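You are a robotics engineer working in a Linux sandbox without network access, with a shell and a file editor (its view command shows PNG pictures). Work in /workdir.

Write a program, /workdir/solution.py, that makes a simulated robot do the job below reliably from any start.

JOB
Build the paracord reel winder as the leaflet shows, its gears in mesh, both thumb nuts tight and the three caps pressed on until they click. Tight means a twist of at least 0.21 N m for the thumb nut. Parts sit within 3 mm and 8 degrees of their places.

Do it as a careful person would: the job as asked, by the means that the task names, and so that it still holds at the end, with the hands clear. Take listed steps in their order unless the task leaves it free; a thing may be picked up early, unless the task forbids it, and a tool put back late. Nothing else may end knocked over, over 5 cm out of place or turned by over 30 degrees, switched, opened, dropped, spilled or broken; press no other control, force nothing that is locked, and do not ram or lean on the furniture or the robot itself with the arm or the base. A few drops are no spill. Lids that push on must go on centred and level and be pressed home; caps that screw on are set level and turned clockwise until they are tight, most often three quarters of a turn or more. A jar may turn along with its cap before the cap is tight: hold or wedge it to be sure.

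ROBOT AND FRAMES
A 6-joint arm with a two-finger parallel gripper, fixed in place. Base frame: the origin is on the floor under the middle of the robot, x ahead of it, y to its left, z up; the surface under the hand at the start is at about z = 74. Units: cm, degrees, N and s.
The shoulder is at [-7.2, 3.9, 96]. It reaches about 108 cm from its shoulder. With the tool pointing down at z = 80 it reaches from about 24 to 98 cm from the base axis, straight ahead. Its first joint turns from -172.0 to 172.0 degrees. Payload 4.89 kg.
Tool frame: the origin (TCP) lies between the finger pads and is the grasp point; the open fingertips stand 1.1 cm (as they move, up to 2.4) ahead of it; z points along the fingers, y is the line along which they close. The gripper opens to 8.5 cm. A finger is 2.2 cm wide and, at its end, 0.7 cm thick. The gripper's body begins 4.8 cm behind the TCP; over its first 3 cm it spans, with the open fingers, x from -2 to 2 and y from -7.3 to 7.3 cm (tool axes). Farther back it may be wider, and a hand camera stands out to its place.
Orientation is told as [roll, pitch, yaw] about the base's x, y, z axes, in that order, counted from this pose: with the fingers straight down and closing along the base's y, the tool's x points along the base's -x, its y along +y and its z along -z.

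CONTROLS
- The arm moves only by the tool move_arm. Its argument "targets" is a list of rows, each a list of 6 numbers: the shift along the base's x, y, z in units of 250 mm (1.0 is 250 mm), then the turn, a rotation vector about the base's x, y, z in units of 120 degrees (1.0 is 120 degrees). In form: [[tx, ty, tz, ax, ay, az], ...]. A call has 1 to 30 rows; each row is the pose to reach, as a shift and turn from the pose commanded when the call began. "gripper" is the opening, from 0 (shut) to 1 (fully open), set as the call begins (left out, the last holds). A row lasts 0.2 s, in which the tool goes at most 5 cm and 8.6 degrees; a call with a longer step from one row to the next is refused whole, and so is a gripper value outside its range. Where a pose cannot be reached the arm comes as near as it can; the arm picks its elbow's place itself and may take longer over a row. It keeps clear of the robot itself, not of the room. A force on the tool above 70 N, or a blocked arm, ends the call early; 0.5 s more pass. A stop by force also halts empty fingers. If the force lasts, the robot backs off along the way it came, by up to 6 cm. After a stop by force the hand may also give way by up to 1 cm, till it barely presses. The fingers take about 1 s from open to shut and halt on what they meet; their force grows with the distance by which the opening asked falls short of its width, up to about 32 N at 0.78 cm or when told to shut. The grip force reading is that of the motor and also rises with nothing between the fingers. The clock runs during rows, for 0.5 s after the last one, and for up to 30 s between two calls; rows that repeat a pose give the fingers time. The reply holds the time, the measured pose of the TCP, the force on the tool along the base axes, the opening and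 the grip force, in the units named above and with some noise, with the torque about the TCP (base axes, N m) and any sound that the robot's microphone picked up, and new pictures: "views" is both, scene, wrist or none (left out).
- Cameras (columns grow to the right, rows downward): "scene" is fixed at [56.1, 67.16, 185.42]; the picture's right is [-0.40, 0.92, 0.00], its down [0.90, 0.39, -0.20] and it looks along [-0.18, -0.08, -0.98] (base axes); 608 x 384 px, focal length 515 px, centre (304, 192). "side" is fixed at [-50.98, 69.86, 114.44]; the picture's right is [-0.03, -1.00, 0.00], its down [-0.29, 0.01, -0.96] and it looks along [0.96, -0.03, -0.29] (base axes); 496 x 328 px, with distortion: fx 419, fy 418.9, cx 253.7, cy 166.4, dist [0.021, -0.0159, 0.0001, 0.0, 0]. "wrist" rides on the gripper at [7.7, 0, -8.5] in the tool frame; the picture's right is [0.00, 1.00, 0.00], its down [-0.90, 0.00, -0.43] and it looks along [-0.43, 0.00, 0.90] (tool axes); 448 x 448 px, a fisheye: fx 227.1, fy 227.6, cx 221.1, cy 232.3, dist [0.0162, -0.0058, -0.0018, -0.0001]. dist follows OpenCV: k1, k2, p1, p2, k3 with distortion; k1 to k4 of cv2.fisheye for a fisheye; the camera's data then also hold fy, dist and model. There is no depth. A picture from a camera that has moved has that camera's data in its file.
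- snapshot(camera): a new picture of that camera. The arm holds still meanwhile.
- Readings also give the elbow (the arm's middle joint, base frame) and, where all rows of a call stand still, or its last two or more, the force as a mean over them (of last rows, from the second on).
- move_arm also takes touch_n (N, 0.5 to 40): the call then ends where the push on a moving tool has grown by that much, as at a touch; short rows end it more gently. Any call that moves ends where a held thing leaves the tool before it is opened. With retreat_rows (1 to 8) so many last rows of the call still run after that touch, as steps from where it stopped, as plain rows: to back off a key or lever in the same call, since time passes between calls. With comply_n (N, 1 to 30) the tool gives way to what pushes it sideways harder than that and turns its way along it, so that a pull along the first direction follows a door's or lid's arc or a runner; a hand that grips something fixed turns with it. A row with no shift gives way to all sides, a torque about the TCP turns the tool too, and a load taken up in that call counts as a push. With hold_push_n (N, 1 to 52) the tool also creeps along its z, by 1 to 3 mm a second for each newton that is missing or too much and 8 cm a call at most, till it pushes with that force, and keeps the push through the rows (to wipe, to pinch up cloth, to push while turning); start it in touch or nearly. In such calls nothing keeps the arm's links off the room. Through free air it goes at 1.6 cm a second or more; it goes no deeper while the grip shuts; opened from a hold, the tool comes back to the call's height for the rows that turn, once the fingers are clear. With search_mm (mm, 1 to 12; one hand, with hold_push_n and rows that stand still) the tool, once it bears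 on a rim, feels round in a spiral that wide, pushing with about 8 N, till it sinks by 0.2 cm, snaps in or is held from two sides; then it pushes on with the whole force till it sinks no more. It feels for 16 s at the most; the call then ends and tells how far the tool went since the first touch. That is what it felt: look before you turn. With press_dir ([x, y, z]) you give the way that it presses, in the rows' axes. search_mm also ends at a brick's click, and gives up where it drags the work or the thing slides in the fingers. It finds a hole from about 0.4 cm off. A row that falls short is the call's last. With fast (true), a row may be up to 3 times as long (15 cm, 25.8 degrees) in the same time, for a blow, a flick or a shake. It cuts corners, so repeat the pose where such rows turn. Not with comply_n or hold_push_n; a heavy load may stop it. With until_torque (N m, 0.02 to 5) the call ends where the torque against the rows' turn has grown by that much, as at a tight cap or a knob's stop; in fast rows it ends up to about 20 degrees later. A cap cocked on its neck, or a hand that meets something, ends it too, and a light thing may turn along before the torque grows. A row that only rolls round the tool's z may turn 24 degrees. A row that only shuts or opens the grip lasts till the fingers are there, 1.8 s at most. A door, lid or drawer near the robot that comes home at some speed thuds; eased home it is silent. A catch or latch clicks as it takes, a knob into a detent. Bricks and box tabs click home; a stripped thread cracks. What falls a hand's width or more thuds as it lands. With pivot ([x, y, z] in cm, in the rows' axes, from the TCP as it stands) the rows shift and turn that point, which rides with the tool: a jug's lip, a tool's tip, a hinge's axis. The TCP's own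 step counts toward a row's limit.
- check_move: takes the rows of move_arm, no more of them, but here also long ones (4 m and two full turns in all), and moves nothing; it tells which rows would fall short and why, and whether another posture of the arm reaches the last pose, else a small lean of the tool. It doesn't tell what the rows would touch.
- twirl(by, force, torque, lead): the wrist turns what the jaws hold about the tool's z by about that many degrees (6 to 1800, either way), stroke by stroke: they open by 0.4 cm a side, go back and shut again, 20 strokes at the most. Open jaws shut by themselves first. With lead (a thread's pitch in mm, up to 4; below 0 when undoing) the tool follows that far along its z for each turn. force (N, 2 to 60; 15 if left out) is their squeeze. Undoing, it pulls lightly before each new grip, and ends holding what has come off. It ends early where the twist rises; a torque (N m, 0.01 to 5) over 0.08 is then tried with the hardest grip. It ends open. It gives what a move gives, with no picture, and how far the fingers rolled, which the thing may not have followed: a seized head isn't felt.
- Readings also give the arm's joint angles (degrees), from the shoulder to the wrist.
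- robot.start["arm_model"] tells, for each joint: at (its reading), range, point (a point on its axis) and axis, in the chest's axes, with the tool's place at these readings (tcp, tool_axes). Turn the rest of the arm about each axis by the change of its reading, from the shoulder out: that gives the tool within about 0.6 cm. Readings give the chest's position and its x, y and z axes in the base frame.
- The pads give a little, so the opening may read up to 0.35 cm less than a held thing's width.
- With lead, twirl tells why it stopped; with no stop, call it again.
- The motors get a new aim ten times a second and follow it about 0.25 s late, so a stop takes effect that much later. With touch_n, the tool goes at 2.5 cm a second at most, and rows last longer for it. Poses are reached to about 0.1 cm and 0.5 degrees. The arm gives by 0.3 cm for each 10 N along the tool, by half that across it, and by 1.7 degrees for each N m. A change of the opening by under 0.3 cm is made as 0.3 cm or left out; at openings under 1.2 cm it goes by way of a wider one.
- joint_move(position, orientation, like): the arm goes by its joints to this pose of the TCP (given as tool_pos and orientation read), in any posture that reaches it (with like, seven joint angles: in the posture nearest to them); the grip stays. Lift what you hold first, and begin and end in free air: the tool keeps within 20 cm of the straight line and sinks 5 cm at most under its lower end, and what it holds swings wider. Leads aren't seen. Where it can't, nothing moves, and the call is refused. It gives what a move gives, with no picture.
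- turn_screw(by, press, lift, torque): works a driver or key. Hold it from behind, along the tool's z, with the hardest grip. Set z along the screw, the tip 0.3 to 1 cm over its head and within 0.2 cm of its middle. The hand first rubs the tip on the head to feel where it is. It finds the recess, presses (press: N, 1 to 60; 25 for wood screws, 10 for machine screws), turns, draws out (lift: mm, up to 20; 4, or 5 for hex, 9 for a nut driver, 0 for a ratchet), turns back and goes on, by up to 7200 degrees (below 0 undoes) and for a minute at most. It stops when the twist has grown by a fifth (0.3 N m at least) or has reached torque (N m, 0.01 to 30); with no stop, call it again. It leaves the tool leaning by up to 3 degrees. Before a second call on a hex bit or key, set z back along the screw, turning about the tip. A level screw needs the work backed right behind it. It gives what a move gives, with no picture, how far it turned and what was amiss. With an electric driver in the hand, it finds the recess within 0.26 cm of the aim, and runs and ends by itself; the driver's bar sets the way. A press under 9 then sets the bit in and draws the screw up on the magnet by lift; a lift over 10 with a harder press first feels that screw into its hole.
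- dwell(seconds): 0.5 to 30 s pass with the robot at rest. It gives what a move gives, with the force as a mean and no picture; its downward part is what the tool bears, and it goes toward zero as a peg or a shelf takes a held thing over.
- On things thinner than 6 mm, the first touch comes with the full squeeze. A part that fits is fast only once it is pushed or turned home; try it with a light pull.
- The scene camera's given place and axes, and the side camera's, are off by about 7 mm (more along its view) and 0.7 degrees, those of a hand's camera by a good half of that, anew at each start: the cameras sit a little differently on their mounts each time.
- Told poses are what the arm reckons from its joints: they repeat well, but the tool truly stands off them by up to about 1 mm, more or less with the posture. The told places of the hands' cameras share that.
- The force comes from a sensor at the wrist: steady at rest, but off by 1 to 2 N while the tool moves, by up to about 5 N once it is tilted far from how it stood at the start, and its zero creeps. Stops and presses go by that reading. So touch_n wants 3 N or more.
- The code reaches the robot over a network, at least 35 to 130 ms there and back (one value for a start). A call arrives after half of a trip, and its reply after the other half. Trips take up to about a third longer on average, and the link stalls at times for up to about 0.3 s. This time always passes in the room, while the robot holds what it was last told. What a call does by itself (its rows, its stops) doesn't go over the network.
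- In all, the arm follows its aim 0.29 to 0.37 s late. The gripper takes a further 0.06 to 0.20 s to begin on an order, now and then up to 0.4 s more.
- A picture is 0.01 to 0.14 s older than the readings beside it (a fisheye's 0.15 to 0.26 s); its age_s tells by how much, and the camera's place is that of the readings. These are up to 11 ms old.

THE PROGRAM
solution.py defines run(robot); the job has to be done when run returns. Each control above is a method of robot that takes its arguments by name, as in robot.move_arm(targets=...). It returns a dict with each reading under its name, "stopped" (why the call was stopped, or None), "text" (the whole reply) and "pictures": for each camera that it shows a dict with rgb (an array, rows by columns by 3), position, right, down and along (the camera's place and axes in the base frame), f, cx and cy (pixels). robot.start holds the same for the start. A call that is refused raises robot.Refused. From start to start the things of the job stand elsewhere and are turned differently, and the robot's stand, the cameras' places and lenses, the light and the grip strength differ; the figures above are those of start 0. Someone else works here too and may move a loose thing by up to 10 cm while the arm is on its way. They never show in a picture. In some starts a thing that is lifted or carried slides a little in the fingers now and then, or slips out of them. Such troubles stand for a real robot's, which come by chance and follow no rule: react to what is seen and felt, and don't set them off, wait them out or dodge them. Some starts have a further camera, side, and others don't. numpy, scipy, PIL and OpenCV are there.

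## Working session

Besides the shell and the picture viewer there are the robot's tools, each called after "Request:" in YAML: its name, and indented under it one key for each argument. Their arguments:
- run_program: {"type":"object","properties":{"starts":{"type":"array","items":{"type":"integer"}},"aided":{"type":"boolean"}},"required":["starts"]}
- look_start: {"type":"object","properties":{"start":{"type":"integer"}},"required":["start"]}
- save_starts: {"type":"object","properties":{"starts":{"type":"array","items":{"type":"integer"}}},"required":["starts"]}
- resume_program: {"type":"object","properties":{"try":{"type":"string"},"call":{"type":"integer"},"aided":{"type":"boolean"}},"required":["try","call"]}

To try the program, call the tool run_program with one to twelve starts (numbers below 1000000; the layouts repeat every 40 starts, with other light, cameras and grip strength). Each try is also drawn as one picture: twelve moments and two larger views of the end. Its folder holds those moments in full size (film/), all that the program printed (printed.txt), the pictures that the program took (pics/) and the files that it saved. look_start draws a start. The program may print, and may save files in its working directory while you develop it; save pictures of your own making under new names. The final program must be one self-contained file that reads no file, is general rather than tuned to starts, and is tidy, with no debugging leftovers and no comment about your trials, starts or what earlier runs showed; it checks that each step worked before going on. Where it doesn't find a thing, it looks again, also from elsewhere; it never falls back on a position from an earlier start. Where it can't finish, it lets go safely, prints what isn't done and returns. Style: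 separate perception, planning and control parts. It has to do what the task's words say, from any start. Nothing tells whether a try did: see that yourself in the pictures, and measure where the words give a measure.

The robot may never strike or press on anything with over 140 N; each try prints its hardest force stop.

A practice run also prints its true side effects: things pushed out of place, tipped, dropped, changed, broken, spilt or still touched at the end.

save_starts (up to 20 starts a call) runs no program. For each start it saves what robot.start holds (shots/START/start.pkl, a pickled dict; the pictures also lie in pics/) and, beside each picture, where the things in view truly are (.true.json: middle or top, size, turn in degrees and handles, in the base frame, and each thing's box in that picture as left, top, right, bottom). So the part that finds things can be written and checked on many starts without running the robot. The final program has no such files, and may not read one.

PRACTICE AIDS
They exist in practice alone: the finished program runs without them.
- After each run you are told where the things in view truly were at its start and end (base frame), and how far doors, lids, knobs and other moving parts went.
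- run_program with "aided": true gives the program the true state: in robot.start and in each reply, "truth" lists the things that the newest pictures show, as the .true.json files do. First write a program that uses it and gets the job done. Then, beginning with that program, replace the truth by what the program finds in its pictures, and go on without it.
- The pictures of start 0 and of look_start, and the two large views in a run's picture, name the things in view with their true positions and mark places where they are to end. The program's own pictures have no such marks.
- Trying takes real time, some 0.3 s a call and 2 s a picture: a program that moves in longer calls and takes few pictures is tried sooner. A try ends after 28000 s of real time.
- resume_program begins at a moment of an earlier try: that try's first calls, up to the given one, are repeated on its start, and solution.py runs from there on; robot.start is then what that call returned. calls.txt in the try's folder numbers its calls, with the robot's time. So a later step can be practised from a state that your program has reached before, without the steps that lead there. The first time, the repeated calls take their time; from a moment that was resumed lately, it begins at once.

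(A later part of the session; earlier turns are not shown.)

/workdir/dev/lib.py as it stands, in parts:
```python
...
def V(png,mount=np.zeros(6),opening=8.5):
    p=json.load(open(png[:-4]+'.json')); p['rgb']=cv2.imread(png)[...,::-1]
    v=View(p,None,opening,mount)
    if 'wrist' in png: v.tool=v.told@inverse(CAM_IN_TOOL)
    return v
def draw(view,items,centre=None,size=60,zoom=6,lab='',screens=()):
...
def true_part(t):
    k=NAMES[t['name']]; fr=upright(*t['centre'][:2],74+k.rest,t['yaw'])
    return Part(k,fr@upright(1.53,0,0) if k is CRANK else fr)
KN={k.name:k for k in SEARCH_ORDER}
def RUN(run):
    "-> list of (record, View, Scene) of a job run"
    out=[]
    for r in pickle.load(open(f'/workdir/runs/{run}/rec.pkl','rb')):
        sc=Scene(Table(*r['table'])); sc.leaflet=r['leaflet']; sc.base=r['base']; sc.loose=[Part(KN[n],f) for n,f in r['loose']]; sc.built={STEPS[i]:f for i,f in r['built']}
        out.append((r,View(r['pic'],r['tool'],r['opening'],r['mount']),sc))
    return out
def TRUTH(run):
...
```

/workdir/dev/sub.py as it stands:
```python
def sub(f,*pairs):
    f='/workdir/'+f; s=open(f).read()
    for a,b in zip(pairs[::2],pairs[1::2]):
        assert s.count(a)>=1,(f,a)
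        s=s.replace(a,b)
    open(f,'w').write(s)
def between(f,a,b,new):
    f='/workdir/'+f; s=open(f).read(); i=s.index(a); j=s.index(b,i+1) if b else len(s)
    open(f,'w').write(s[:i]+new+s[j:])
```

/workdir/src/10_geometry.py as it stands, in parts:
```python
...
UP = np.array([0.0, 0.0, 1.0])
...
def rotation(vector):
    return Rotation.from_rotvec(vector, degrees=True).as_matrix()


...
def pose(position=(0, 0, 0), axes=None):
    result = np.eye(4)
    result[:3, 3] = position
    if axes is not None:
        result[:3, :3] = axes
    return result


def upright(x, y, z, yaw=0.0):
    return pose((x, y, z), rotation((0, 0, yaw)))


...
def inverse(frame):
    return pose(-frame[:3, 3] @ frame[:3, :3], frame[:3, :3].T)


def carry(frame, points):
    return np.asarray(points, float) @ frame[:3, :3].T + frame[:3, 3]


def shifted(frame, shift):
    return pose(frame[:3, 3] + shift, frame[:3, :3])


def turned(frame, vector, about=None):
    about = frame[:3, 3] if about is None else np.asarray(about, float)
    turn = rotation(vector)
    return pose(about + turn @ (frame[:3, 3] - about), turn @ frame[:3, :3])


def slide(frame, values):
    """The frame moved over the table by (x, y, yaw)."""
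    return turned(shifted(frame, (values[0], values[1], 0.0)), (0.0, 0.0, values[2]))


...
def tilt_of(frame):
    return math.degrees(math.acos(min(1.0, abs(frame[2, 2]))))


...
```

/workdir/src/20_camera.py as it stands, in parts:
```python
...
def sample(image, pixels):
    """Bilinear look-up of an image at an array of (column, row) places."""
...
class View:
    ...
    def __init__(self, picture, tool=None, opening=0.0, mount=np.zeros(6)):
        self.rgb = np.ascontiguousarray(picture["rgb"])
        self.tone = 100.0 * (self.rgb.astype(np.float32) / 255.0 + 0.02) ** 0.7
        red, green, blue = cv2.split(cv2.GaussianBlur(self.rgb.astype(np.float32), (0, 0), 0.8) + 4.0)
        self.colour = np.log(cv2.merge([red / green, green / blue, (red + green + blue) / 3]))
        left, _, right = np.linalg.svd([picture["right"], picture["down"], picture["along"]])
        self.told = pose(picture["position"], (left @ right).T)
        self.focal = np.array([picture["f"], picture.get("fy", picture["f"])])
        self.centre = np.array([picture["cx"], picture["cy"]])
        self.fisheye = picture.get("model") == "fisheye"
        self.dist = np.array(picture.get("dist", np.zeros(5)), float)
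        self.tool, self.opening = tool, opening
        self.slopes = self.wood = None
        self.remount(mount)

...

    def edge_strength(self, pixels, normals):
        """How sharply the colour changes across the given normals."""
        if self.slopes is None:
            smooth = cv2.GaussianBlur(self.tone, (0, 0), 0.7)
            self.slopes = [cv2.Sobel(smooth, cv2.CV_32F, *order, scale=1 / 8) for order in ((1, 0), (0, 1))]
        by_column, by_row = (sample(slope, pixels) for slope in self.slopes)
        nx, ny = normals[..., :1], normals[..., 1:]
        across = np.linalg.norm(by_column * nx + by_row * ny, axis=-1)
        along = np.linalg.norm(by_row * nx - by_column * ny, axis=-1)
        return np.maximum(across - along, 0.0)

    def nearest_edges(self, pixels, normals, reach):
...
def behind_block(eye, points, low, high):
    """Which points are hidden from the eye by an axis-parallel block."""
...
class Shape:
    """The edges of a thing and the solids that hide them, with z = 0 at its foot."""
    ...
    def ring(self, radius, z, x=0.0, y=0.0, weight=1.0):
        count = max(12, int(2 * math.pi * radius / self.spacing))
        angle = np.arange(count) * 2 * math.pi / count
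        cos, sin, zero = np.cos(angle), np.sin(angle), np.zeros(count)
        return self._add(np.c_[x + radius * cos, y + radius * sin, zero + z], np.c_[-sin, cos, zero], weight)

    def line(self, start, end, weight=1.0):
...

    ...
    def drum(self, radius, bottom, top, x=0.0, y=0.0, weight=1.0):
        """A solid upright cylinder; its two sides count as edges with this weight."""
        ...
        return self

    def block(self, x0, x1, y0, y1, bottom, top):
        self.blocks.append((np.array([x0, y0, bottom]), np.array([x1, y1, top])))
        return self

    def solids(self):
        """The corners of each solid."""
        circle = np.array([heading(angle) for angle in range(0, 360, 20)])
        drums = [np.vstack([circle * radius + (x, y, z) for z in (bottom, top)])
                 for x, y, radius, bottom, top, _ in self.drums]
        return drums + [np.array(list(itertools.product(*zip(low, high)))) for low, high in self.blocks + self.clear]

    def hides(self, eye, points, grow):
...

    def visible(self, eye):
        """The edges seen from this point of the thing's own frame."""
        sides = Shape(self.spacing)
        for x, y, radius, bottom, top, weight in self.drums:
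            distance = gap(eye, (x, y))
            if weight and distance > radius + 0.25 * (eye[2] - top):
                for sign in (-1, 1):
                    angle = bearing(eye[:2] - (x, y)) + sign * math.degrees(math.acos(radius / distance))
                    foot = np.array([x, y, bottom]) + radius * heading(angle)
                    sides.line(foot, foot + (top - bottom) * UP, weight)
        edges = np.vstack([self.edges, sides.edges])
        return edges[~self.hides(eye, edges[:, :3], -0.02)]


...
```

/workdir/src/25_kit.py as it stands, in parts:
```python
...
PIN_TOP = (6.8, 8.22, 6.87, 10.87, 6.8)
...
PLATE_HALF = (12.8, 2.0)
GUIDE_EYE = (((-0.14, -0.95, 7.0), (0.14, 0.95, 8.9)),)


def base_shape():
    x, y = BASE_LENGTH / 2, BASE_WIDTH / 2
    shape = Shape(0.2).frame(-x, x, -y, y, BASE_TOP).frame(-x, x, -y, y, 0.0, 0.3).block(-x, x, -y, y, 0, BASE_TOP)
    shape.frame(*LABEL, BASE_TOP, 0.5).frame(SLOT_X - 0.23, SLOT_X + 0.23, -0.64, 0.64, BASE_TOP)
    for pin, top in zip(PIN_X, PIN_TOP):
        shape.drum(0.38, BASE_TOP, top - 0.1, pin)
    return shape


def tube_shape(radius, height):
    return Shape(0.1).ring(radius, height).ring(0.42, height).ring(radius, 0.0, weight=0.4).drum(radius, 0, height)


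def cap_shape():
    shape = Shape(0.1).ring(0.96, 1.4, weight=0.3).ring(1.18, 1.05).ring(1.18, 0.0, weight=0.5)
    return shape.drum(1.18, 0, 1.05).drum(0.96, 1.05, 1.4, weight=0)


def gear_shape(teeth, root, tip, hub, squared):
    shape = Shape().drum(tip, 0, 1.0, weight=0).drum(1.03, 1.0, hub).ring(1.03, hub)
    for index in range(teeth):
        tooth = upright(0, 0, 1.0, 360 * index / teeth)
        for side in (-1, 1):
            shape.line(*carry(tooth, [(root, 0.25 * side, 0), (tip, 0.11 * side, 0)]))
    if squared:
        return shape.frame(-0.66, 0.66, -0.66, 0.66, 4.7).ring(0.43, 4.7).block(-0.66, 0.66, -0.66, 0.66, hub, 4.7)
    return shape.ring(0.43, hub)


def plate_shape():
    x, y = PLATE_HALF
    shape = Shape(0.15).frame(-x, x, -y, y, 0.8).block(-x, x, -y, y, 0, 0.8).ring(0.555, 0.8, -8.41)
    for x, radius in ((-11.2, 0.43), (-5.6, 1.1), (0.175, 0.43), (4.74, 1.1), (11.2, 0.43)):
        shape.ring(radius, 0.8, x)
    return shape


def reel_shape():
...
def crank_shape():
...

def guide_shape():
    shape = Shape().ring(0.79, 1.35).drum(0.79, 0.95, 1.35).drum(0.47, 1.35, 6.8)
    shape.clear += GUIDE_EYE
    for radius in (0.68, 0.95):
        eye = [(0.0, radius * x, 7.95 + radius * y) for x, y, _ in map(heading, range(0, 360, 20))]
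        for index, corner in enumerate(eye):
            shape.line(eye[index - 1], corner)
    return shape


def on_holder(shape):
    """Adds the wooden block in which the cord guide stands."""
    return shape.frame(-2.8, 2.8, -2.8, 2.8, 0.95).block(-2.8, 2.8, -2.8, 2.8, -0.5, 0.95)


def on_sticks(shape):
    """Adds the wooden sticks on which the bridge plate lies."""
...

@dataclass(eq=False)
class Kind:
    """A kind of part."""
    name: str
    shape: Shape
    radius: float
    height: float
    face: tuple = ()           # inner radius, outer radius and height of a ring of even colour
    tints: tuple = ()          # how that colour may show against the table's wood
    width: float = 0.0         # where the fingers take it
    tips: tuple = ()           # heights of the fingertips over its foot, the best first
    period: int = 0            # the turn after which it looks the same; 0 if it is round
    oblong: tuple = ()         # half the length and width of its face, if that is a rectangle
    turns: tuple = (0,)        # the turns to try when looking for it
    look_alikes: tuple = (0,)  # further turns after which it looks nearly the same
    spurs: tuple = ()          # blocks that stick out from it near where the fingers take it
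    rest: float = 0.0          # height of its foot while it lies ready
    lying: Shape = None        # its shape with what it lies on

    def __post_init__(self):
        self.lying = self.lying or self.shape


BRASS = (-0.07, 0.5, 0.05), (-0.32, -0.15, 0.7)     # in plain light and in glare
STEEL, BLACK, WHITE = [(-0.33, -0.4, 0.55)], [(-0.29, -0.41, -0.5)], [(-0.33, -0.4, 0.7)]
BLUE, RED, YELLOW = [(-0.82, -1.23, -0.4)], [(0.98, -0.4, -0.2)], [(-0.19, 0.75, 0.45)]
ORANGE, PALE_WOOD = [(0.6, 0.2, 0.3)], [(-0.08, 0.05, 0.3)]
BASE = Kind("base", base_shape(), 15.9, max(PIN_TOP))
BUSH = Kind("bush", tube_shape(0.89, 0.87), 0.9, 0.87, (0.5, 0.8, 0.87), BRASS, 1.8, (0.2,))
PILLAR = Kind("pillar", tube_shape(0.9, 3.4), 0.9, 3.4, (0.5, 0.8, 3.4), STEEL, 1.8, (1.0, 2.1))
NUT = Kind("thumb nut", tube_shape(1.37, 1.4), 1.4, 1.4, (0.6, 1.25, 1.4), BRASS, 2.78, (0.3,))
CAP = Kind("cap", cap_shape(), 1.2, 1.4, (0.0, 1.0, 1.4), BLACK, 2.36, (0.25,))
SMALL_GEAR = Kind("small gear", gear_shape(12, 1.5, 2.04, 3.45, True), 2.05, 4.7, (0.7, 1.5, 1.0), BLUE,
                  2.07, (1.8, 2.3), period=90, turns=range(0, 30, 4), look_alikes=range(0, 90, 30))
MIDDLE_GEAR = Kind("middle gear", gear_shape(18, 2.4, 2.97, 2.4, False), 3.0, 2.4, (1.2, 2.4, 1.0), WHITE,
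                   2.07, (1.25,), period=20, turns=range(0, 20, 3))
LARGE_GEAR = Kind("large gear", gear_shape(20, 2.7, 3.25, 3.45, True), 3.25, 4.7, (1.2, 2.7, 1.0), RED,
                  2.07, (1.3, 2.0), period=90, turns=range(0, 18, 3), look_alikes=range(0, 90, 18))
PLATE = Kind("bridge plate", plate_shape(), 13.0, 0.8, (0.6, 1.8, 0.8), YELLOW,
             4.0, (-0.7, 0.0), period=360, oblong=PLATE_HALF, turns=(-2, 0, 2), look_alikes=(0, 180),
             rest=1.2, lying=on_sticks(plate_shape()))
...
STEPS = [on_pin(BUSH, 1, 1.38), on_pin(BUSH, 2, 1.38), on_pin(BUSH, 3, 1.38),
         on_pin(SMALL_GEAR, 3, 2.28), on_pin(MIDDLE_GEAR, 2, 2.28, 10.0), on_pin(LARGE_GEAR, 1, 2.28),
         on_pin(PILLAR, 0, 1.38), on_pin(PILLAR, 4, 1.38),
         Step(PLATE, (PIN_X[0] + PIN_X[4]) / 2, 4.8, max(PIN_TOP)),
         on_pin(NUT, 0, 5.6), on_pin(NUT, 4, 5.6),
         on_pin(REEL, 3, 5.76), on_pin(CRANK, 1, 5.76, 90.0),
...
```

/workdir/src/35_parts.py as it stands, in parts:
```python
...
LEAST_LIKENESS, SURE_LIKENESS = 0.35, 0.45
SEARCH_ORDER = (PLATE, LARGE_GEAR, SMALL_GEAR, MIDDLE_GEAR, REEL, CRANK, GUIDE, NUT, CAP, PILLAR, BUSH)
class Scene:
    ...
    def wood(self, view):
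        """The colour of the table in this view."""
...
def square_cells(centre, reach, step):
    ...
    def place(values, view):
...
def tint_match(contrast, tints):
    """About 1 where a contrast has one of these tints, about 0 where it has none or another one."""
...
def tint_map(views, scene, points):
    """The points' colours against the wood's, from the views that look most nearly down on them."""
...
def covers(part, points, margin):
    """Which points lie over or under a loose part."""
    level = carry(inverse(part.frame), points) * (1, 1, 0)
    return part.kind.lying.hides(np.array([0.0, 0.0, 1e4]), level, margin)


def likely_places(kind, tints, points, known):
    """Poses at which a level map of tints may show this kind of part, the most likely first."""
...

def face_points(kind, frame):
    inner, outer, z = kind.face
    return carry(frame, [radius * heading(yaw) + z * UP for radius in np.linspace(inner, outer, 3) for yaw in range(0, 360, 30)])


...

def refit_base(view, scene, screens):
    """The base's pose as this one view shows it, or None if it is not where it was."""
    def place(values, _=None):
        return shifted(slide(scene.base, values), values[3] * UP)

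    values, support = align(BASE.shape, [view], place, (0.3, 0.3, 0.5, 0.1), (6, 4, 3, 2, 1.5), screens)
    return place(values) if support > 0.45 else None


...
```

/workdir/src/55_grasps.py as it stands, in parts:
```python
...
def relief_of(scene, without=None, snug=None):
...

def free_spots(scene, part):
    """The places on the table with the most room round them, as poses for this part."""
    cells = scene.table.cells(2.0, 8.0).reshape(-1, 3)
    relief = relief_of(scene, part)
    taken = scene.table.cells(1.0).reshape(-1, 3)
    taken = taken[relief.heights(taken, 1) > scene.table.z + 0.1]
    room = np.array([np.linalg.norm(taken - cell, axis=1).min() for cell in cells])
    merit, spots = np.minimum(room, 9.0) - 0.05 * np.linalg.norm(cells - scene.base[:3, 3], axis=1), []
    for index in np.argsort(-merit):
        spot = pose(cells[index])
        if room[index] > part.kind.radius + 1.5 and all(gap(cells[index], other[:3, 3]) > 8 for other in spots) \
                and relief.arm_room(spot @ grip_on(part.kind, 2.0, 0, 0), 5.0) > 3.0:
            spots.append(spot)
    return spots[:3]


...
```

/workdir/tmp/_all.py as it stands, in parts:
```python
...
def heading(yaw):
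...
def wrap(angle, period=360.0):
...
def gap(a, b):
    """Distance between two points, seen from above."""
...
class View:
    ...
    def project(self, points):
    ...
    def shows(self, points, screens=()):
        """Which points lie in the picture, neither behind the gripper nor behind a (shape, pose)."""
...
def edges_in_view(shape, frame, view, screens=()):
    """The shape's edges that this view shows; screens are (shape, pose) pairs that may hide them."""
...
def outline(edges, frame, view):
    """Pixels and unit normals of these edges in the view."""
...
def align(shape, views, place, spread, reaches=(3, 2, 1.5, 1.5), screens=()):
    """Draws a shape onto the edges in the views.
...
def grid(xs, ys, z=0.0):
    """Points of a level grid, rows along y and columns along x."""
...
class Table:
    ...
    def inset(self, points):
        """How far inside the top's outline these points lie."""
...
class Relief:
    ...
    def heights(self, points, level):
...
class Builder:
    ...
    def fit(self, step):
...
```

View /workdir/tmp/o.png

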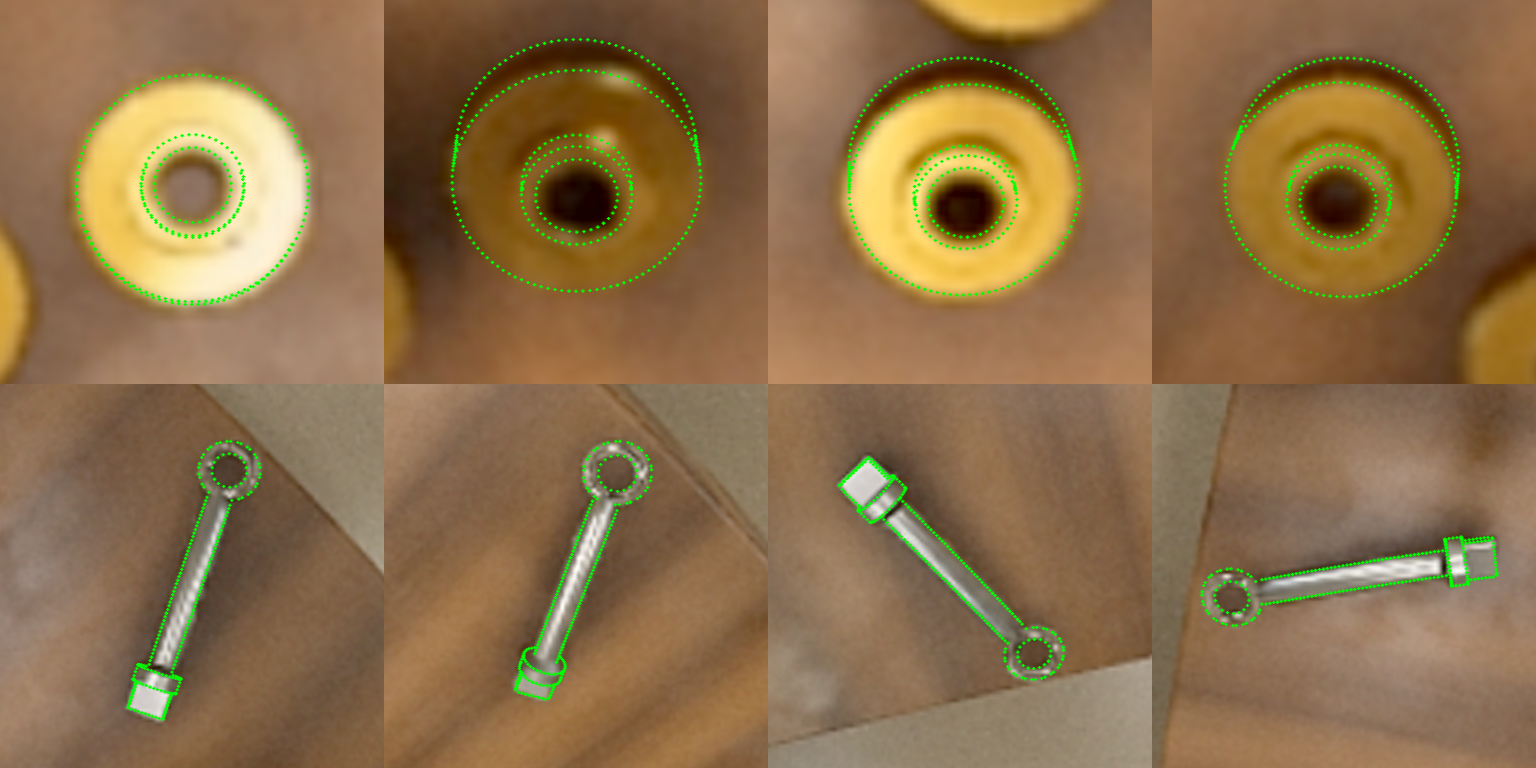

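```bash
cd /workdir && mkdir -p bak && cp -r src bak/src_022 && cat > tmp/e1.py <<'E'
exec(open('dev/sub.py').read())
# ---- camera
sub('src/20_camera.py',
'''        self.slopes = self.wood = None
''','''        self.slopes, self.wood = {}, None
''',
'''    def edge_strength(self, pixels, normals):
        """How sharply the colour changes across the given normals."""
        if self.slopes is None:
            smooth = cv2.GaussianBlur(self.tone, (0, 0), 0.7)
            self.slopes = [cv2.Sobel(smooth, cv2.CV_32F, *order, scale=1 / 8) for order in ((1, 0), (0, 1))]
        by_column, by_row = (sample(slope, pixels) for slope in self.slopes)
        nx, ny = normals[..., :1], normals[..., 1:]
        across = np.linalg.norm(by_column * nx + by_row * ny, axis=-1)
        along = np.linalg.norm(by_row * nx - by_column * ny, axis=-1)
        return np.maximum(across - along, 0.0)
''','''    def edge_strength(self, pixels, normals, blur=0.7):
        """How sharply the colour changes across the given normals, from 0 to 1."""
        if blur not in self.slopes:
            smooth = cv2.GaussianBlur(self.tone, (0, 0), blur)
            self.slopes[blur] = [cv2.Sobel(smooth, cv2.CV_32F, *order, scale=1 / 8) for order in ((1, 0), (0, 1))]
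        by_column, by_row = (sample(slope, pixels) for slope in self.slopes[blur])
        nx, ny = normals[..., :1].astype(np.float32), normals[..., 1:].astype(np.float32)
        across = np.linalg.norm(by_column * nx + by_row * ny, axis=-1)
        along = np.linalg.norm(by_row * nx - by_column * ny, axis=-1)
        strength = np.maximum(across - along, 0.0)
        return strength / (strength + 2.5)
''',
'''    def visible(self, eye):''','''    def lies_over(self, frame, points, grow):
        """Which points lie in or under the thing in this pose."""
        back = inverse(frame)
        sky, points = 1e5 * back[:3, 2], carry(back, points)
        under = [behind_block(sky, points, low - grow, high + grow) for low, high in self.clear]
        return np.any([self.hides(sky, points, grow), *under], 0)

    def visible(self, eye):''',
'''        self.blocks.append((np.array([x0, y0, bottom]), np.array([x1, y1, top])))
        return self
''','''        self.blocks.append((np.array([x0, y0, bottom]), np.array([x1, y1, top])))
        return self

    def posts(self, x, y, bottom, top, weight=1.0):
        """The four upright edges of a block round the z axis."""
        for corner in itertools.product((-x, x), (-y, y)):
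            self.line((*corner, bottom), (*corner, top), weight)
        return self
''')
# ---- kit
between('src/25_kit.py','GUIDE_EYE =','\n\n\ndef base_shape','GUIDE_EYE = np.array([(-0.2, -0.95, 7.0), (0.2, 0.95, 8.9)])')
between('src/25_kit.py','def tube_shape','def plate_shape','''def tube_shape(radius, height):
    shape = Shape(0.1).ring(radius, height).ring(0.42, height).drum(radius, 0, height)
    return shape.ring(radius, 0.0, weight=0.4).ring(0.42, 0.0)


def nut_shape():
    shape = Shape(0.1).ring(1.37, 1.4).ring(0.42, 1.4).ring(1.37, 0.45, weight=0.5).drum(1.37, 0.45, 1.4)
    return shape.ring(0.8, 0.0, weight=0.6).ring(0.8, 0.45, weight=0.6).ring(0.42, 0.0).drum(0.8, 0, 0.45)


def cap_shape():
    shape = Shape(0.1).ring(0.96, 1.4, weight=0.3).ring(1.18, 1.05).ring(1.18, 0.0, weight=0.5).ring(0.5, 0.0)
    return shape.drum(1.18, 0, 1.05).drum(0.96, 1.05, 1.4, weight=0)


def gear_shape(teeth, root, tip, hub, squared):
    shape = Shape().drum(tip, 0, 1.0, weight=0).drum(1.03, 1.0, hub).ring(1.03, hub).ring(0.43, 0.0)
    for index, z, side in itertools.product(range(teeth), (0.0, 1.0), (-1, 1)):
        shape.line(*carry(upright(0, 0, z, 360 * index / teeth), [(root, 0.25 * side, 0), (tip, 0.11 * side, 0)]))
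    if not squared:
        return shape.ring(0.43, hub)
    shape.frame(-0.66, 0.66, -0.66, 0.66, 4.7).ring(0.43, 4.7).posts(0.66, 0.66, hub, 4.7, 0.3)
    return shape.block(-0.66, 0.66, -0.66, 0.66, hub, 4.7)


''')
between('src/25_kit.py','def guide_shape','def on_holder','''def guide_shape():
    shape = Shape().drum(0.44, 1.35, 7.0).drum(0.76, 0.9, 1.35).ring(0.76, 1.35).ring(0.76, 0.9, weight=0.5)
    shape.block(-0.18, 0.18, -0.58, 0.58, 0, 0.9).frame(-0.18, 0.18, -0.58, 0.58, 0).posts(0.18, 0.58, 0, 0.9)
    shape.clear.append(GUIDE_EYE)
    for radius in (0.58, 0.95):
        eye = [(0.0, radius * x, 7.9 + radius * y) for x, y, _ in map(heading, range(0, 360, 20))]
        for index, corner in enumerate(eye):
            shape.line(eye[index - 1], corner)
    return shape


''')
between('src/25_kit.py','@dataclass(eq=False)\nclass Kind','@dataclass(eq=False)\nclass Step','''@dataclass(eq=False)
class Kind:
    """A kind of part."""
    name: str
    shape: Shape
    radius: float
    height: float
    face: tuple = ()           # inner radius, outer radius and height of a ring of even colour
    tints: tuple = ()          # how that colour may show against the table's wood
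    width: float = 0.0         # where the fingers take it
    tips: tuple = ()           # heights of the fingertips over its foot, the best first
    period: int = 0            # the turn after which it looks the same; 0 if it is round
    oblong: tuple = ()         # half the length and width of its face, if that is a rectangle
    turns: tuple = (0,)        # the turns to try when looking for it
    look_alikes: tuple = (0,)  # further turns after which it looks nearly the same
    spurs: tuple = ()          # blocks that stick out from it near where the fingers take it
    rest: float = 0.0          # height of its foot while it lies ready
    lying: Shape = None        # its shape with what it lies on
    tilts: tuple = (0,)        # the tilts about its y axis in which it can rest on a table
    waists: tuple = ()         # heights on its axis at which the fingers can take it in any tilt
    slack: float = 0.0         # a tilt from which it safely falls back on its foot

    def __post_init__(self):
        self.lying = self.lying or self.shape

    def resting(self, tilt):
        """Its pose in this tilt, with its middle over the origin and its lowest point at z = 0."""
        frame = pose(axes=rotation((0, tilt, 0))) @ upright(0, 0, -self.height / 2)
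        return shifted(frame, -carry(frame, np.vstack(self.shape.solids()))[:, 2].min() * UP)


BRASS = [(-0.07, 0.5, 0.05), (-0.32, -0.15, 0.7)]     # in plain light and in glare
STEEL, BLACK, WHITE = [(-0.33, -0.4, 0.55)], [(-0.29, -0.41, -0.5)], [(-0.33, -0.4, 0.7)]
BLUE, RED, YELLOW = [(-0.82, -1.23, -0.4)], [(0.98, -0.4, -0.2)], [(-0.19, 0.75, 0.45)]
ORANGE, PALE_WOOD = [(0.6, 0.2, 0.3)], [(-0.08, 0.05, 0.3)]
BASE = Kind("base", base_shape(), 15.9, max(PIN_TOP))
BUSH = Kind("bush", tube_shape(0.89, 0.87), 0.9, 0.87, (0.5, 0.8, 0.87), BRASS, 1.8, (0.2,),
            tilts=(0, 90), waists=(0.45,), slack=40)
PILLAR = Kind("pillar", tube_shape(0.9, 3.4), 0.9, 3.4, (0.5, 0.8, 3.4), STEEL, 1.8, (1.0, 2.1),
              tilts=(0, 90), waists=(1.9, 2.6), slack=6)
NUT = Kind("thumb nut", nut_shape(), 1.4, 1.4, (0.6, 1.25, 1.4), BRASS, 2.78, (0.3,),
           tilts=(0, 90, 180), waists=(0.9,), slack=15)
CAP = Kind("cap", cap_shape(), 1.2, 1.4, (0.0, 1.0, 1.4), BLACK, 2.36, (0.25,),
           tilts=(0, 90, 180), waists=(0.6,), slack=30)
SMALL_GEAR = Kind("small gear", gear_shape(12, 1.5, 2.04, 3.45, True), 2.05, 4.7, (0.7, 1.5, 1.0), BLUE,
                  2.07, (1.8, 2.3), period=90, turns=range(0, 30, 4), look_alikes=range(0, 90, 30),
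                  tilts=(0, 109), waists=(2.6,), slack=30)
MIDDLE_GEAR = Kind("middle gear", gear_shape(18, 2.4, 2.97, 2.4, False), 3.0, 2.4, (1.2, 2.4, 1.0), WHITE,
                   2.07, (1.25,), period=20, turns=range(0, 20, 3), tilts=(0, 144, 180), waists=(2.0,), slack=40)
LARGE_GEAR = Kind("large gear", gear_shape(20, 2.7, 3.25, 3.45, True), 3.25, 4.7, (1.2, 2.7, 1.0), RED,
                  2.07, (1.3, 2.0), period=90, turns=range(0, 18, 3), look_alikes=range(0, 90, 18),
                  tilts=(0, 124), waists=(2.8,), slack=40)
PLATE = Kind("bridge plate", plate_shape(), 13.0, 0.8, (0.6, 1.8, 0.8), YELLOW,
             4.0, (-0.7, 0.0, 0.15), period=360, oblong=PLATE_HALF, turns=(-2, 0, 2), look_alikes=(0, 180),
             rest=1.2, lying=on_sticks(plate_shape()))
REEL = Kind("reel", reel_shape(), 3.1, 4.1, (1.2, 2.9, 4.1), ORANGE,
            6.2, (1.2, 2.0), period=90, turns=range(0, 90, 9), tilts=(0, 90), waists=(3.4,), slack=25)
CRANK = Kind("crank", crank_shape(), 4.6, 4.0, (0.9, 1.4, 1.4), BLACK,
             3.08, (0.25,), period=360, turns=range(0, 360, 6),
             spurs=(((-4.6, -0.8, 0), (-1.3, 0.8, 0.8)), ((-4.6, -0.9, 0), (-2.9, 0.9, 4.0))))
GUIDE = Kind("cord guide", guide_shape(), 4.0, 8.9, (1.2, 2.7, 0.95), PALE_WOOD + STEEL,
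             0.94, (4.6, 5.3, 5.9, 3.9, 3.2, 2.4), period=180, oblong=(2.8, 2.8), turns=(-4, 0, 4), look_alikes=(0, 90),
             spurs=(GUIDE_EYE,), rest=0.5, lying=on_holder(guide_shape()), tilts=(93.4,), waists=(4.4, 5.2, 3.6))


''')
between('src/25_kit.py','@dataclass(eq=False)\nclass Part',None,'''@dataclass(eq=False)
class Part:
    """A loose part; `stocked` while it is still on the holder or sticks in which it came."""
    kind: Kind
    frame: np.ndarray
    stocked: bool = False

    @property
    def shape(self):
        return self.kind.lying if self.stocked else self.kind.shape

    @property
    def middle(self):
        return carry(self.frame, self.kind.height / 2 * UP)

    @property
    def fallen(self):
        return tilt_of(self.frame) > 30

    def at(self, frame):
        return Part(self.kind, frame, self.stocked)
''')
sub('src/10_geometry.py','''    return math.degrees(math.acos(min(1.0, abs(frame[2, 2]))))''','''    """How far a frame's z axis is from pointing up."""
    return math.degrees(math.acos(np.clip(frame[2, 2], -1.0, 1.0)))''',
'''def slide(frame, values):
    """The frame moved over the table by (x, y, yaw)."""
    return turned(shifted(frame, (values[0], values[1], 0.0)), (0.0, 0.0, values[2]))''',
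'''def slide(frame, values, about=None):
    """The frame moved over the table by (x, y, yaw)."""
    return shifted(turned(frame, (0.0, 0.0, values[2]), about), (values[0], values[1], 0.0))''')
E
python3 tmp/e1.py; grep -n "tilt_of\|\.position\b\|\.lying" src/*.py | cut -c1-150; cat tmp/t3.py tmp/t4.py dev/feas.py dev/slides.py
```

```text
src/10_geometry.py:67:def tilt_of(frame):
src/25_kit.py:113:        self.lying = self.lying or self.shape
src/25_kit.py:192:        return self.kind.lying if self.stocked else self.kind.shape
src/25_kit.py:200:        return tilt_of(self.frame) > 30
src/35_parts.py:28:        loose = [(part.kind.lying, part.frame) for part in self.loose if part is not without]
src/35_parts.py:115:    return part.kind.lying.hides(np.array([0.0, 0.0, 1e4]), level, margin)
src/35_parts.py:187:        frame = best_shift(kind.lying, frame, views, screens, reach)
src/35_parts.py:188:    frame = best_shift(kind.lying, frame, views, screens, min(reach, 0.5), turns)
src/35_parts.py:189:    values, _ = align(kind.lying, views, lambda values, _: slide(frame, values), (0.3, 0.3, 3.0 if kind.period else 1e-3),
src/35_parts.py:191:    frame = best_shift(kind.lying, slide(frame, values), views, screens, 0.0, kind.look_alikes)
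src/35_parts.py:192:    return frame, likeness(kind, kind.lying, frame, views, scene, screens)
src/35_parts.py:215:    way, screens = view.eye - part.position, scene.screens(part)
src/35_parts.py:216:    if way[2] < gap(view.eye, part.position) or way[2] > 35:
src/55_grasps.py:52:    at_part = relief_of(scene, part, (kind.lying, part.frame))
src/70_job.py:91:            self.search(part.kind, part.position, [view])
src/70_job.py:118:        plan.grasp, before, part.frame = frame @ inverse(part.frame) @ plan.grasp, part.position, frame
src/70_job.py:119:        return gap(before, part.position) < 0.4
exec(open('/workdir/dev/lib.py').read())
import time
for run in sys.argv[1:]:
    W,sc,found=SURVEY(run); T=TRUTH(run); t0=time.time()
    find_parts([s.kind for s in STEPS],W[2:],sc,sc.table.frame[:3,3],np.linalg.norm(sc.table.half))
    miss=[(t.kind.name,t.position[:2].round(1)) for t in T if t.kind is not BASE and not any(p.kind is t.kind and gap(p.position,t.position)<0.4 for p in sc.loose)]
    false=[(p.kind.name,p.position[:2].round(1)) for p in sc.loose if p.kind is not NUT and not any(p.kind is t.kind and gap(p.position,t.position)<0.4 for t in T)]
    sco=[(fit_part(p.kind,p.frame,W[2:],sc,sc.screens(p),0.1)[1],p.kind.name) for p in sc.loose]
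    print(run,len(sc.loose),'miss',miss,'false',false,'least %.2f %s'%min(sco),'%.0fs'%(time.time()-t0))
exec(open('/workdir/dev/lib.py').read())
def assembly_shape(sc,skip):
    sh=Shape(0.2); sh.edges=BASE.shape.edges; return sh
def fit(view,sc,screens,zs,shape=BASE.shape,spread=(0.3,0.3,0.5),reaches=(6,4,3,2,1.5)):
    place=lambda v,_=None: shifted(slide(sc.base,v),v[3]*UP)
    v,s=align(shape,[view],place,(*spread,zs),reaches,screens); return place(v),s
E={}
for run in sys.argv[1:]:
    R=RUN(run); B0=next(sc.base for r,_,sc in R if r['loose']); errs={}
    for r,v,sc in R:
        if r['caller']!='hover': continue
        step=STEPS[len(sc.built)]; k=step.kind; T=r['truth']
        tb=[t for t in T if 'base' in t['name']]; tp=[t for t in T if k.name in t['name']]
        if not tb or not tp or k is CRANK or gap(tb[0]['centre'],B0[:3,3])>0.4: continue
        held,_=fit_held(k,r['held'],v); f=v.tool@held; t=min(tp,key=lambda t:np.linalg.norm(t['centre']-f[:3,3]-k.height/2*UP))
        true=carry(upright(*tb[0]['centre'][:2],74,yaw_of(B0)),(step.x,0,0))[:2]-t['centre'][:2]
        scr=sc.screens(); scr=scr[:1]+scr[2:]+[(k.shape,f)]
        sc.base=B0
        for name,b in (('none',B0),('z.1',fit(v,sc,scr,0.1)[0]),('z0',fit(v,sc,scr,1e-3)[0]),('z0 tight',fit(v,sc,scr,1e-3,spread=(.03,.03,.05),reaches=(3,2,1.5))[0]),('z0 yaw0',fit(v,sc,scr,1e-3,spread=(.3,.3,.01),reaches=(3,2,1.5))[0])):
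            e=(carry(b,(step.x,0,0))[:2]-f[:2,3]-true)@B0[:2,:2]; errs.setdefault(name,[]).append(e)
    print(run,len(errs['none']),' | '.join('%s %s max %.2f'%(n,np.sqrt((np.array(e)**2).mean(0)).round(2),np.linalg.norm(e,axis=1).max()) for n,e in errs.items()))
import sys,time; sys.path.insert(0,'/workdir/dev')
from lib import *
from col import truth
def layout(i):
    T=truth(i); f=f'/workdir/tmp/lay{i}.pkl'
    b=[t for t in T if t['name']=='winder base'][0]; B=upright(*b['centre'][:2],74,b['yaw']); loose=[true_part(t) for t in T if t['name']!='winder base']
    if not os.path.exists(f):
        sv=V(f'/workdir/shots/{i}/pics/000_scene.png'); all_=Shape()
        for sh,fr in [(BASE.shape,B)]+[(p.kind.shape,p.frame) for p in loose]:
            e=edges_in_view(sh,fr,sv); all_._add(carry(fr,e[:,:3]),e[:,3:6]@fr[:3,:3].T,1.0)
        def place(v,view): view.remount(v); return np.eye(4)
        v,sup=align(all_,[sv],place,(1,1,1,1,1,1),reaches=(14,12,9,7,5,4,3,2,1.5)); sv.remount(v)
        table=find_table([sv],sv.on_level(sv.centre,74))
        L=refine_leaflet(find_leaflet([sv],table),[sv]); print(i,round(sup,2),table.half,carry(inverse(table.frame),L[:3,3])[:2])
        pickle.dump((table.frame,L),open(f,'wb'))
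    fr,L=pickle.load(open(f,'rb'))
    sc=Scene(Table(fr,np.array([45.8,28.75]))); sc.leaflet=L; sc.base=B; sc.loose=loose
    return sc
if __name__=='__main__':
  for i in map(int,sys.argv[1:]):
    sc=layout(i); out=[]; t0=time.time()
    if sc.leaflet is None: print(i,'no leaflet'); continue
    for st in STEPS:
        if st.kind is NUT:
            g=plan_twirl(sc,st); out+=['tw:NONE']*(g is None); sc.built[st]=st.seat; continue
        c=[(plan_fitting(sc,p,st),p) for p in sc.loose if p.kind is st.kind]
        ok=[x for x in c if x[0]]
        if not ok:
            p=c[0][1] if c else None; g=plan_staging(sc,p) if c else None
            if g:
                p.frame=g.goal; t=plan_fitting(sc,p,st); out.append(st.kind.name+':staged %.0f/%.1f'%(lean_of(g.grasp),g.cost)+('' if t else ' NONE'))
            else: out.append(st.kind.name+':NONE'+('' if c else '?'))
        else:
            t,p=min(ok,key=lambda x:x[0].cost)
            if t.cost>6.5 or abs(lean_of(t.grasp))>30: out.append('%s:%.0f/%.1f'%(st.kind.name,lean_of(t.grasp),t.cost))
        if p: sc.loose.remove(p)
        sc.built[st]=st.seat
    print(i,'%.0fs'%(time.time()-t0),' '.join(out),flush=True)
import sys,re,glob
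for f in sorted(sum((glob.glob(f'/workdir/runs/{a}*/log.txt') for a in sys.argv[1:]),[])):
    L=open(f).read().splitlines(); name=''; out=[]
    for i,l in enumerate(L):
        m=re.match(r'\s+choose .*?\],([a-z ]+)\[',l)
        if m: name=m[1]
        m=re.match(r'\s+truth-held \[(.*?)\] (\S+) .*\] (\S*)',l)
        if m:
            v=[float(x) for x in m[1].split()]
            if max(map(abs,v))>0.17 or (abs(float(m[2]))>2.5) or (m[3] and abs(float(m[3]))>1): out.append((name,v,m[2],m[3]))
    print(f.split('/')[-2],out)
```

```bash
cd /workdir && cat > tmp/e2.py <<'E'
exec(open('dev/sub.py').read())
sub('src/25_kit.py','''    @property
    def middle(self):''','''    @property
    def position(self):
        return self.frame[:3, 3]

    @property
    def middle(self):''')
sub('src/35_parts.py','(part.kind.lying, part.frame) for','(part.shape, part.frame) for',
'''    level = carry(inverse(part.frame), points) * (1, 1, 0)
    return part.kind.lying.hides(np.array([0.0, 0.0, 1e4]), level, margin)''',
'''    return part.shape.lies_over(part.frame, points - 10.0 * UP, margin)''')
between('src/35_parts.py','def face_points','def refit_base','''def face_points(part):
    """Points at which a view from above shows the part's colour."""
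    if part.fallen:
        body = part.kind.shape.solids()[0]
        return carry(part.frame, 0.7 * body + 0.3 * body.mean(0))
    inner, outer, z = part.kind.face
    return carry(part.frame, [radius * heading(yaw) + z * UP for radius in np.linspace(inner, outer, 3) for yaw in range(0, 360, 30)])


def best_views(part, views, screens, count=3):
    """The nearest views that show most of this part."""
    face = face_points(part)
    clear = [view for view in views if view.shows(face, screens).mean() > 0.7]
    return sorted(clear, key=lambda view: np.linalg.norm(view.eye - face[0]) + gap(view.eye, face[0]))[:count]


def edge_sums(shape, frame, views, screens, shifts=np.zeros((1, 3))):
    """How much of the shape's edges the views show after each of these small shifts, and how much they could."""
    found, possible = np.zeros(len(shifts)), 1e-9
    for view in views:
        edges = edges_in_view(shape, frame, view, screens)
        if len(edges):
            pixels = view.project(carry(frame, edges[:, :3]) + shifts[:, None])
            found += view.edge_strength(pixels, outline(edges, frame, view)[1]) @ edges[:, 6]
            possible += edges[:, 6].sum()
    return found, possible


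def edge_scores(*arguments):
    """The edge sums as shares, from 0 to 1."""
    found, possible = edge_sums(*arguments)
    return found / possible


def likeness(part, views, scene, screens):
    """How much the views look like this part, by edges and colour, from 0 to 1."""
    tints = np.array([np.median(sample(view.colour, view.project(face_points(part))), 0) - scene.wood(view) for view in views])
    return edge_scores(part.shape, part.frame, views, screens)[0] * math.sqrt(tint_match(tints, part.kind.tints).max())


def best_shift(part, views, screens, reach, turns=(0.0,)):
    """The part moved a little, in one of these turns, to where it fits the edges best."""
    ticks = np.arange(-reach, reach + 0.01, 0.1)
    shifts, best = grid(ticks, ticks).reshape(-1, 3), (-1.0, part.frame)
    for turn in turns:
        option = turned(part.frame, (0, 0, turn), part.middle)
        scores = edge_scores(part.shape, option, views, screens, shifts)
        if scores.max() > best[0]:
            best = scores.max(), shifted(option, shifts[scores.argmax()])
    return part.at(best[1])


def has_heading(part):
    """Whether the part looks different when it is turned about the upright."""
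    return bool(part.kind.period) or 30 < tilt_of(part.frame) < 170


def fit_part(part, views, scene, screens, reach=0.5, turns=(0.0,), look_alikes=(0.0,)):
    """The part where the views show it near this pose, and its likeness there; None if they do not show the place."""
    views = best_views(part, views, screens)
    if not views:
        return None, 0.0
    screens = [screen for screen in screens if gap(screen[1][:3, 3], part.position) < 30]
    if reach > 0.5:
        part = best_shift(part, views, screens, reach)
    part = best_shift(part, views, screens, min(reach, 0.5), turns)
    values, _ = align(part.shape, views, lambda values, _: slide(part.frame, values, part.middle),
                      (0.3, 0.3, 3.0 if has_heading(part) else 1e-3), screens=screens)
    part = best_shift(part.at(slide(part.frame, values, part.middle)), views, screens, 0.0, look_alikes)
    return part, likeness(part, views, scene, screens)


def find_parts(kinds, views, scene, centre, reach):
    """Parts of these kinds (one for each entry) that lie ready round this point and are not yet known."""
    maps, found = {}, []
    for kind in sorted(set(kinds), key=SEARCH_ORDER.index):
        level, wanted, fits = round(kind.rest + kind.face[2], 1), kinds.count(kind), []
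        known, screens = scene.loose + found, scene.screens() + [(part.shape, part.frame) for part in found]
        if level not in maps:
            points = square_cells((*centre[:2], scene.table.z + level), reach, 0.2)
            maps[level] = tint_map(views, scene, points), points
        for frame in likely_places(kind, *maps[level], known):
            part, score = fit_part(Part(kind, frame, True), views, scene, screens,
                                   2.4 if kind is REEL else 0.5, kind.turns, kind.look_alikes)
            if score > LEAST_LIKENESS and not any(covers(other, part.position[None], 0.5)[0] for other in known):
                if all(gap(part.position, other.position) > 1.0 for _, other in fits):
                    fits.append((score, part))
            if sum(score > SURE_LIKENESS for score, _ in fits) >= wanted:
                break
        found += [part for _, part in sorted(fits, key=lambda fit: -fit[0])[:wanted]]
    return found


def rough_scores(shape, frame, places, views, screens):
    """How well the shape's outline from above, moved from the origin to each place, fits the blurred views."""
    edges = shape.visible(1e3 * frame[2, :3])
    edges = edges[::1 + len(edges) // 60]
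    found, seen = np.zeros(len(places)), np.full(len(places), 1e-9)
    for view in views:
        near = np.linalg.norm(places[:, :2] - view.eye[:2], axis=1) < 0.8 * (view.eye[2] - places[:, 2])
        near[near] = view.shows(places[near] + 0.7 * UP, screens)
        if near.any():
            normals = outline(edges, shifted(frame, places[near].mean(0)), view)[1]
            pixels = view.project((carry(frame, edges[:, :3]) + places[near, None]).astype(np.float32))
            found[near] += view.edge_strength(pixels, normals, 1.3) @ edges[:, 6] / edges[:, 6].sum()
            seen[near] += 1
    return found / seen


def find_fallen(kind, places, views, scene):
    """The part that has come to rest in any way at one of these places, and its likeness; None if nothing is like it."""
    screens, best = scene.screens(), (0.0, None, 0.0)
    for tilt in kind.tilts:
        rest = kind.resting(tilt)
        step = min(15, round(30 / max(kind.radius, kind.height / 2)))
        yaws = range(0, 360, step) if 0 < tilt < 180 else range(0, min(kind.period, 360) or 1, step)
        scores = np.array([rough_scores(kind.shape, upright(0, 0, 0, yaw) @ rest, places, views, screens) for yaw in yaws])
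        for _ in range(5):
            turn, index = np.unravel_index(scores.argmax(), scores.shape)
            near = np.linalg.norm(places - places[index], axis=1) < 1.5
            scores[np.ix_(np.abs(wrap(np.array(yaws) - yaws[turn])) < 90, near)] = 0.0
            part = Part(kind, upright(*places[index], yaws[turn]) @ rest)
            part, score = fit_part(part, views, scene, screens, 0.3, np.arange(-1, 2) * step / 3 * has_heading(part),
                                   (0,) if tilt else kind.look_alikes)
            if part:
                found, possible = edge_sums(kind.shape, part.frame, best_views(part, views, screens), screens)
                best = max(best, ((found[0] - 0.2 * possible) * score, part, score), key=lambda option: option[0])
    return best[1:]


def has_moved(part, view, scene):
    """Whether a near view shows that a loose part is no longer where it was."""
    way = view.eye - part.position
    if way[2] < gap(view.eye, part.position) or way[2] > 35:
        return False
    fitted, score = fit_part(part, [view], scene, scene.screens(part), 0.3)
    return fitted is not None and score < LEAST_LIKENESS - 0.1


''')
sub('src/55_grasps.py','''def free_spots(''','''def landing_places(scene, centre, reach):
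    """The points round this one at which a part can lie: on the table, or on the broad top of something."""
    relief = relief_of(scene)
    places = square_cells(centre, reach, 0.3).reshape(-1, 3)
    places[:, 2] = relief.heights(places, 0)
    around = np.array([relief.heights(places + 1.8 * heading(yaw), 0) for yaw in range(0, 360, 30)])
    return places[((np.abs(around - places[:, 2]) < 0.02).mean(0) > 0.4) & (scene.table.inset(places) > 0)]


def free_spots(''')
sub('dev/lib.py',"sc.built={STEPS[i]:f for i,f in r['built']}","""sc.built={STEPS[i]:f for i,f in r['built']}
        for p in sc.loose: p.stocked=not p.fallen and abs(p.frame[2,3]-74-p.kind.rest)<0.25
        for d,b,f in r.get('rests',()): s=Shape(); s.drums=d; s.blocks=b; sc.rests.append((s,f))""",
"return Part(k,fr@upright(1.53,0,0) if k is CRANK else fr)","return Part(k,fr@upright(1.53,0,0) if k is CRANK else fr,True)")
sub('tmp/t3.py',"    find_parts(","    sc.loose=find_parts(","fit_part(p.kind,p.frame,","fit_part(p,")
E
python3 tmp/e2.py; cat > tmp/t5.py <<'E'
exec(open('/workdir/dev/lib.py').read())
import time
ims=[]
for run in sys.argv[2:]:
    R=RUN(run)
    for n0 in sorted({r['tag'][2] for r,_,_ in R if 'tag' in r}):
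        G=[(r,v,sc) for r,v,sc in R if r.get('tag',(0,0,0))[2]==n0]; V=[v for _,v,_ in G]; r,_,sc=G[0]; k=KN[r['tag'][0]]; c=r['tag'][1]; t0=time.time()
        def places(c,reach):
            P=landing_places(sc,c,reach)
            for s,f in sc.rests:
                if s.drums: P=P[np.linalg.norm(P[:,:2]-f[:2,3],axis=1)>s.drums[0][2]+0.4]
            return P
        p1,s1=find_fallen(k,places(c,12),V[:1],sc); t1=time.time()
        p2,s2=find_fallen(k,places(p1.middle,2.0),V,sc) if p1 else (None,0)
        tr=[t for t in G[-1][0]['truth'] if k.name in t['name']]; t=min(tr,key=lambda t:gap(t['centre'],c)) if tr else None
        f=lambda p,s: 'None' if p is None else '%3.0f %.2f %s'%(tilt_of(p.frame),s,(p.middle-t['centre']).round(1) if t else p.middle.round(1))
        print(run[-2:],n0,'%-12s'%k.name,'true %3s'%(t and t['tilt']),'|',f(p1,s1),'|',f(p2,s2),'%.0fs %.0fs'%(t1-t0,time.time()-t1),flush=True)
        ims.append(draw(V[1%len(V)],[(k.shape,p2.frame)] if p2 else [],p2.middle if p2 else c,45,2.2,lab='%s %s %d'%(run[-2:],k.name,n0)))
while len(ims)%8: ims.append(ims[0]*0)
cv2.imwrite(sys.argv[1],np.vstack([np.hstack(ims[i:i+8]) for i in range(0,len(ims),8)]))
E
export OMP_NUM_THREADS=1; python3 tmp/t5.py tmp/o1.png 023_start41 023_start43 > tmp/a.txt 2>&1 & sleep 2; python3 tmp/t5.py tmp/o2.png 023_start48 023_start50 > tmp/b.txt 2>&1; wait; cat tmp/a.txt tmp/b.txt
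```

```text
Traceback (most recent call last):
  File "/workdir/tmp/t5.py", line 13, in <module>
    p1,s1=find_fallen(k,places(c,12),V[:1],sc); t1=time.time()
          ~~~~~~~~~~~^^^^^^^^^^^^^^^^^^^^^^^^^
  File "/workdir/tmp/_all.py", line 1033, in find_fallen
    scores = np.array([rough_scores(kind.shape, upright(0, 0, 0, yaw) @ rest, places, views, screens) for yaw in yaws])
                       ~~~~~~~~~~~~^^^^^^^^^^^^^^^^^^^^^^^^^^^^^^^^^^^^^^^^^^^^^^^^^^^^^^^^^^^^^^^^^^
  File "/workdir/tmp/_all.py", line 1012, in rough_scores
    edges = shape.visible(1e3 * frame[2, :3])
  File "/workdir/tmp/_all.py", line 378, in visible
    angle = bearing(eye[:2] - (x, y)) + sign * math.degrees(math.acos(radius / distance))
                                                            ~~~~~~~~~^^^^^^^^^^^^^^^^^^^
ValueError: math domain error
Traceback (most recent call last):
  File "/workdir/tmp/t5.py", line 13, in <module>
    p1,s1=find_fallen(k,places(c,12),V[:1],sc); t1=time.time()
          ~~~~~~~~~~~^^^^^^^^^^^^^^^^^^^^^^^^^
  File "/workdir/tmp/_all.py", line 1033, in find_fallen
    scores = np.array([rough_scores(kind.shape, upright(0, 0, 0, yaw) @ rest, places, views, screens) for yaw in yaws])
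                       ~~~~~~~~~~~~^^^^^^^^^^^^^^^^^^^^^^^^^^^^^^^^^^^^^^^^^^^^^^^^^^^^^^^^^^^^^^^^^^
  File "/workdir/tmp/_all.py", line 1012, in rough_scores
    edges = shape.visible(1e3 * frame[2, :3])
  File "/workdir/tmp/_all.py", line 378, in visible
    angle = bearing(eye[:2] - (x, y)) + sign * math.degrees(math.acos(radius / distance))
                                                            ~~~~~~~~~^^^^^^^^^^^^^^^^^^^
ValueError: math domain error
```

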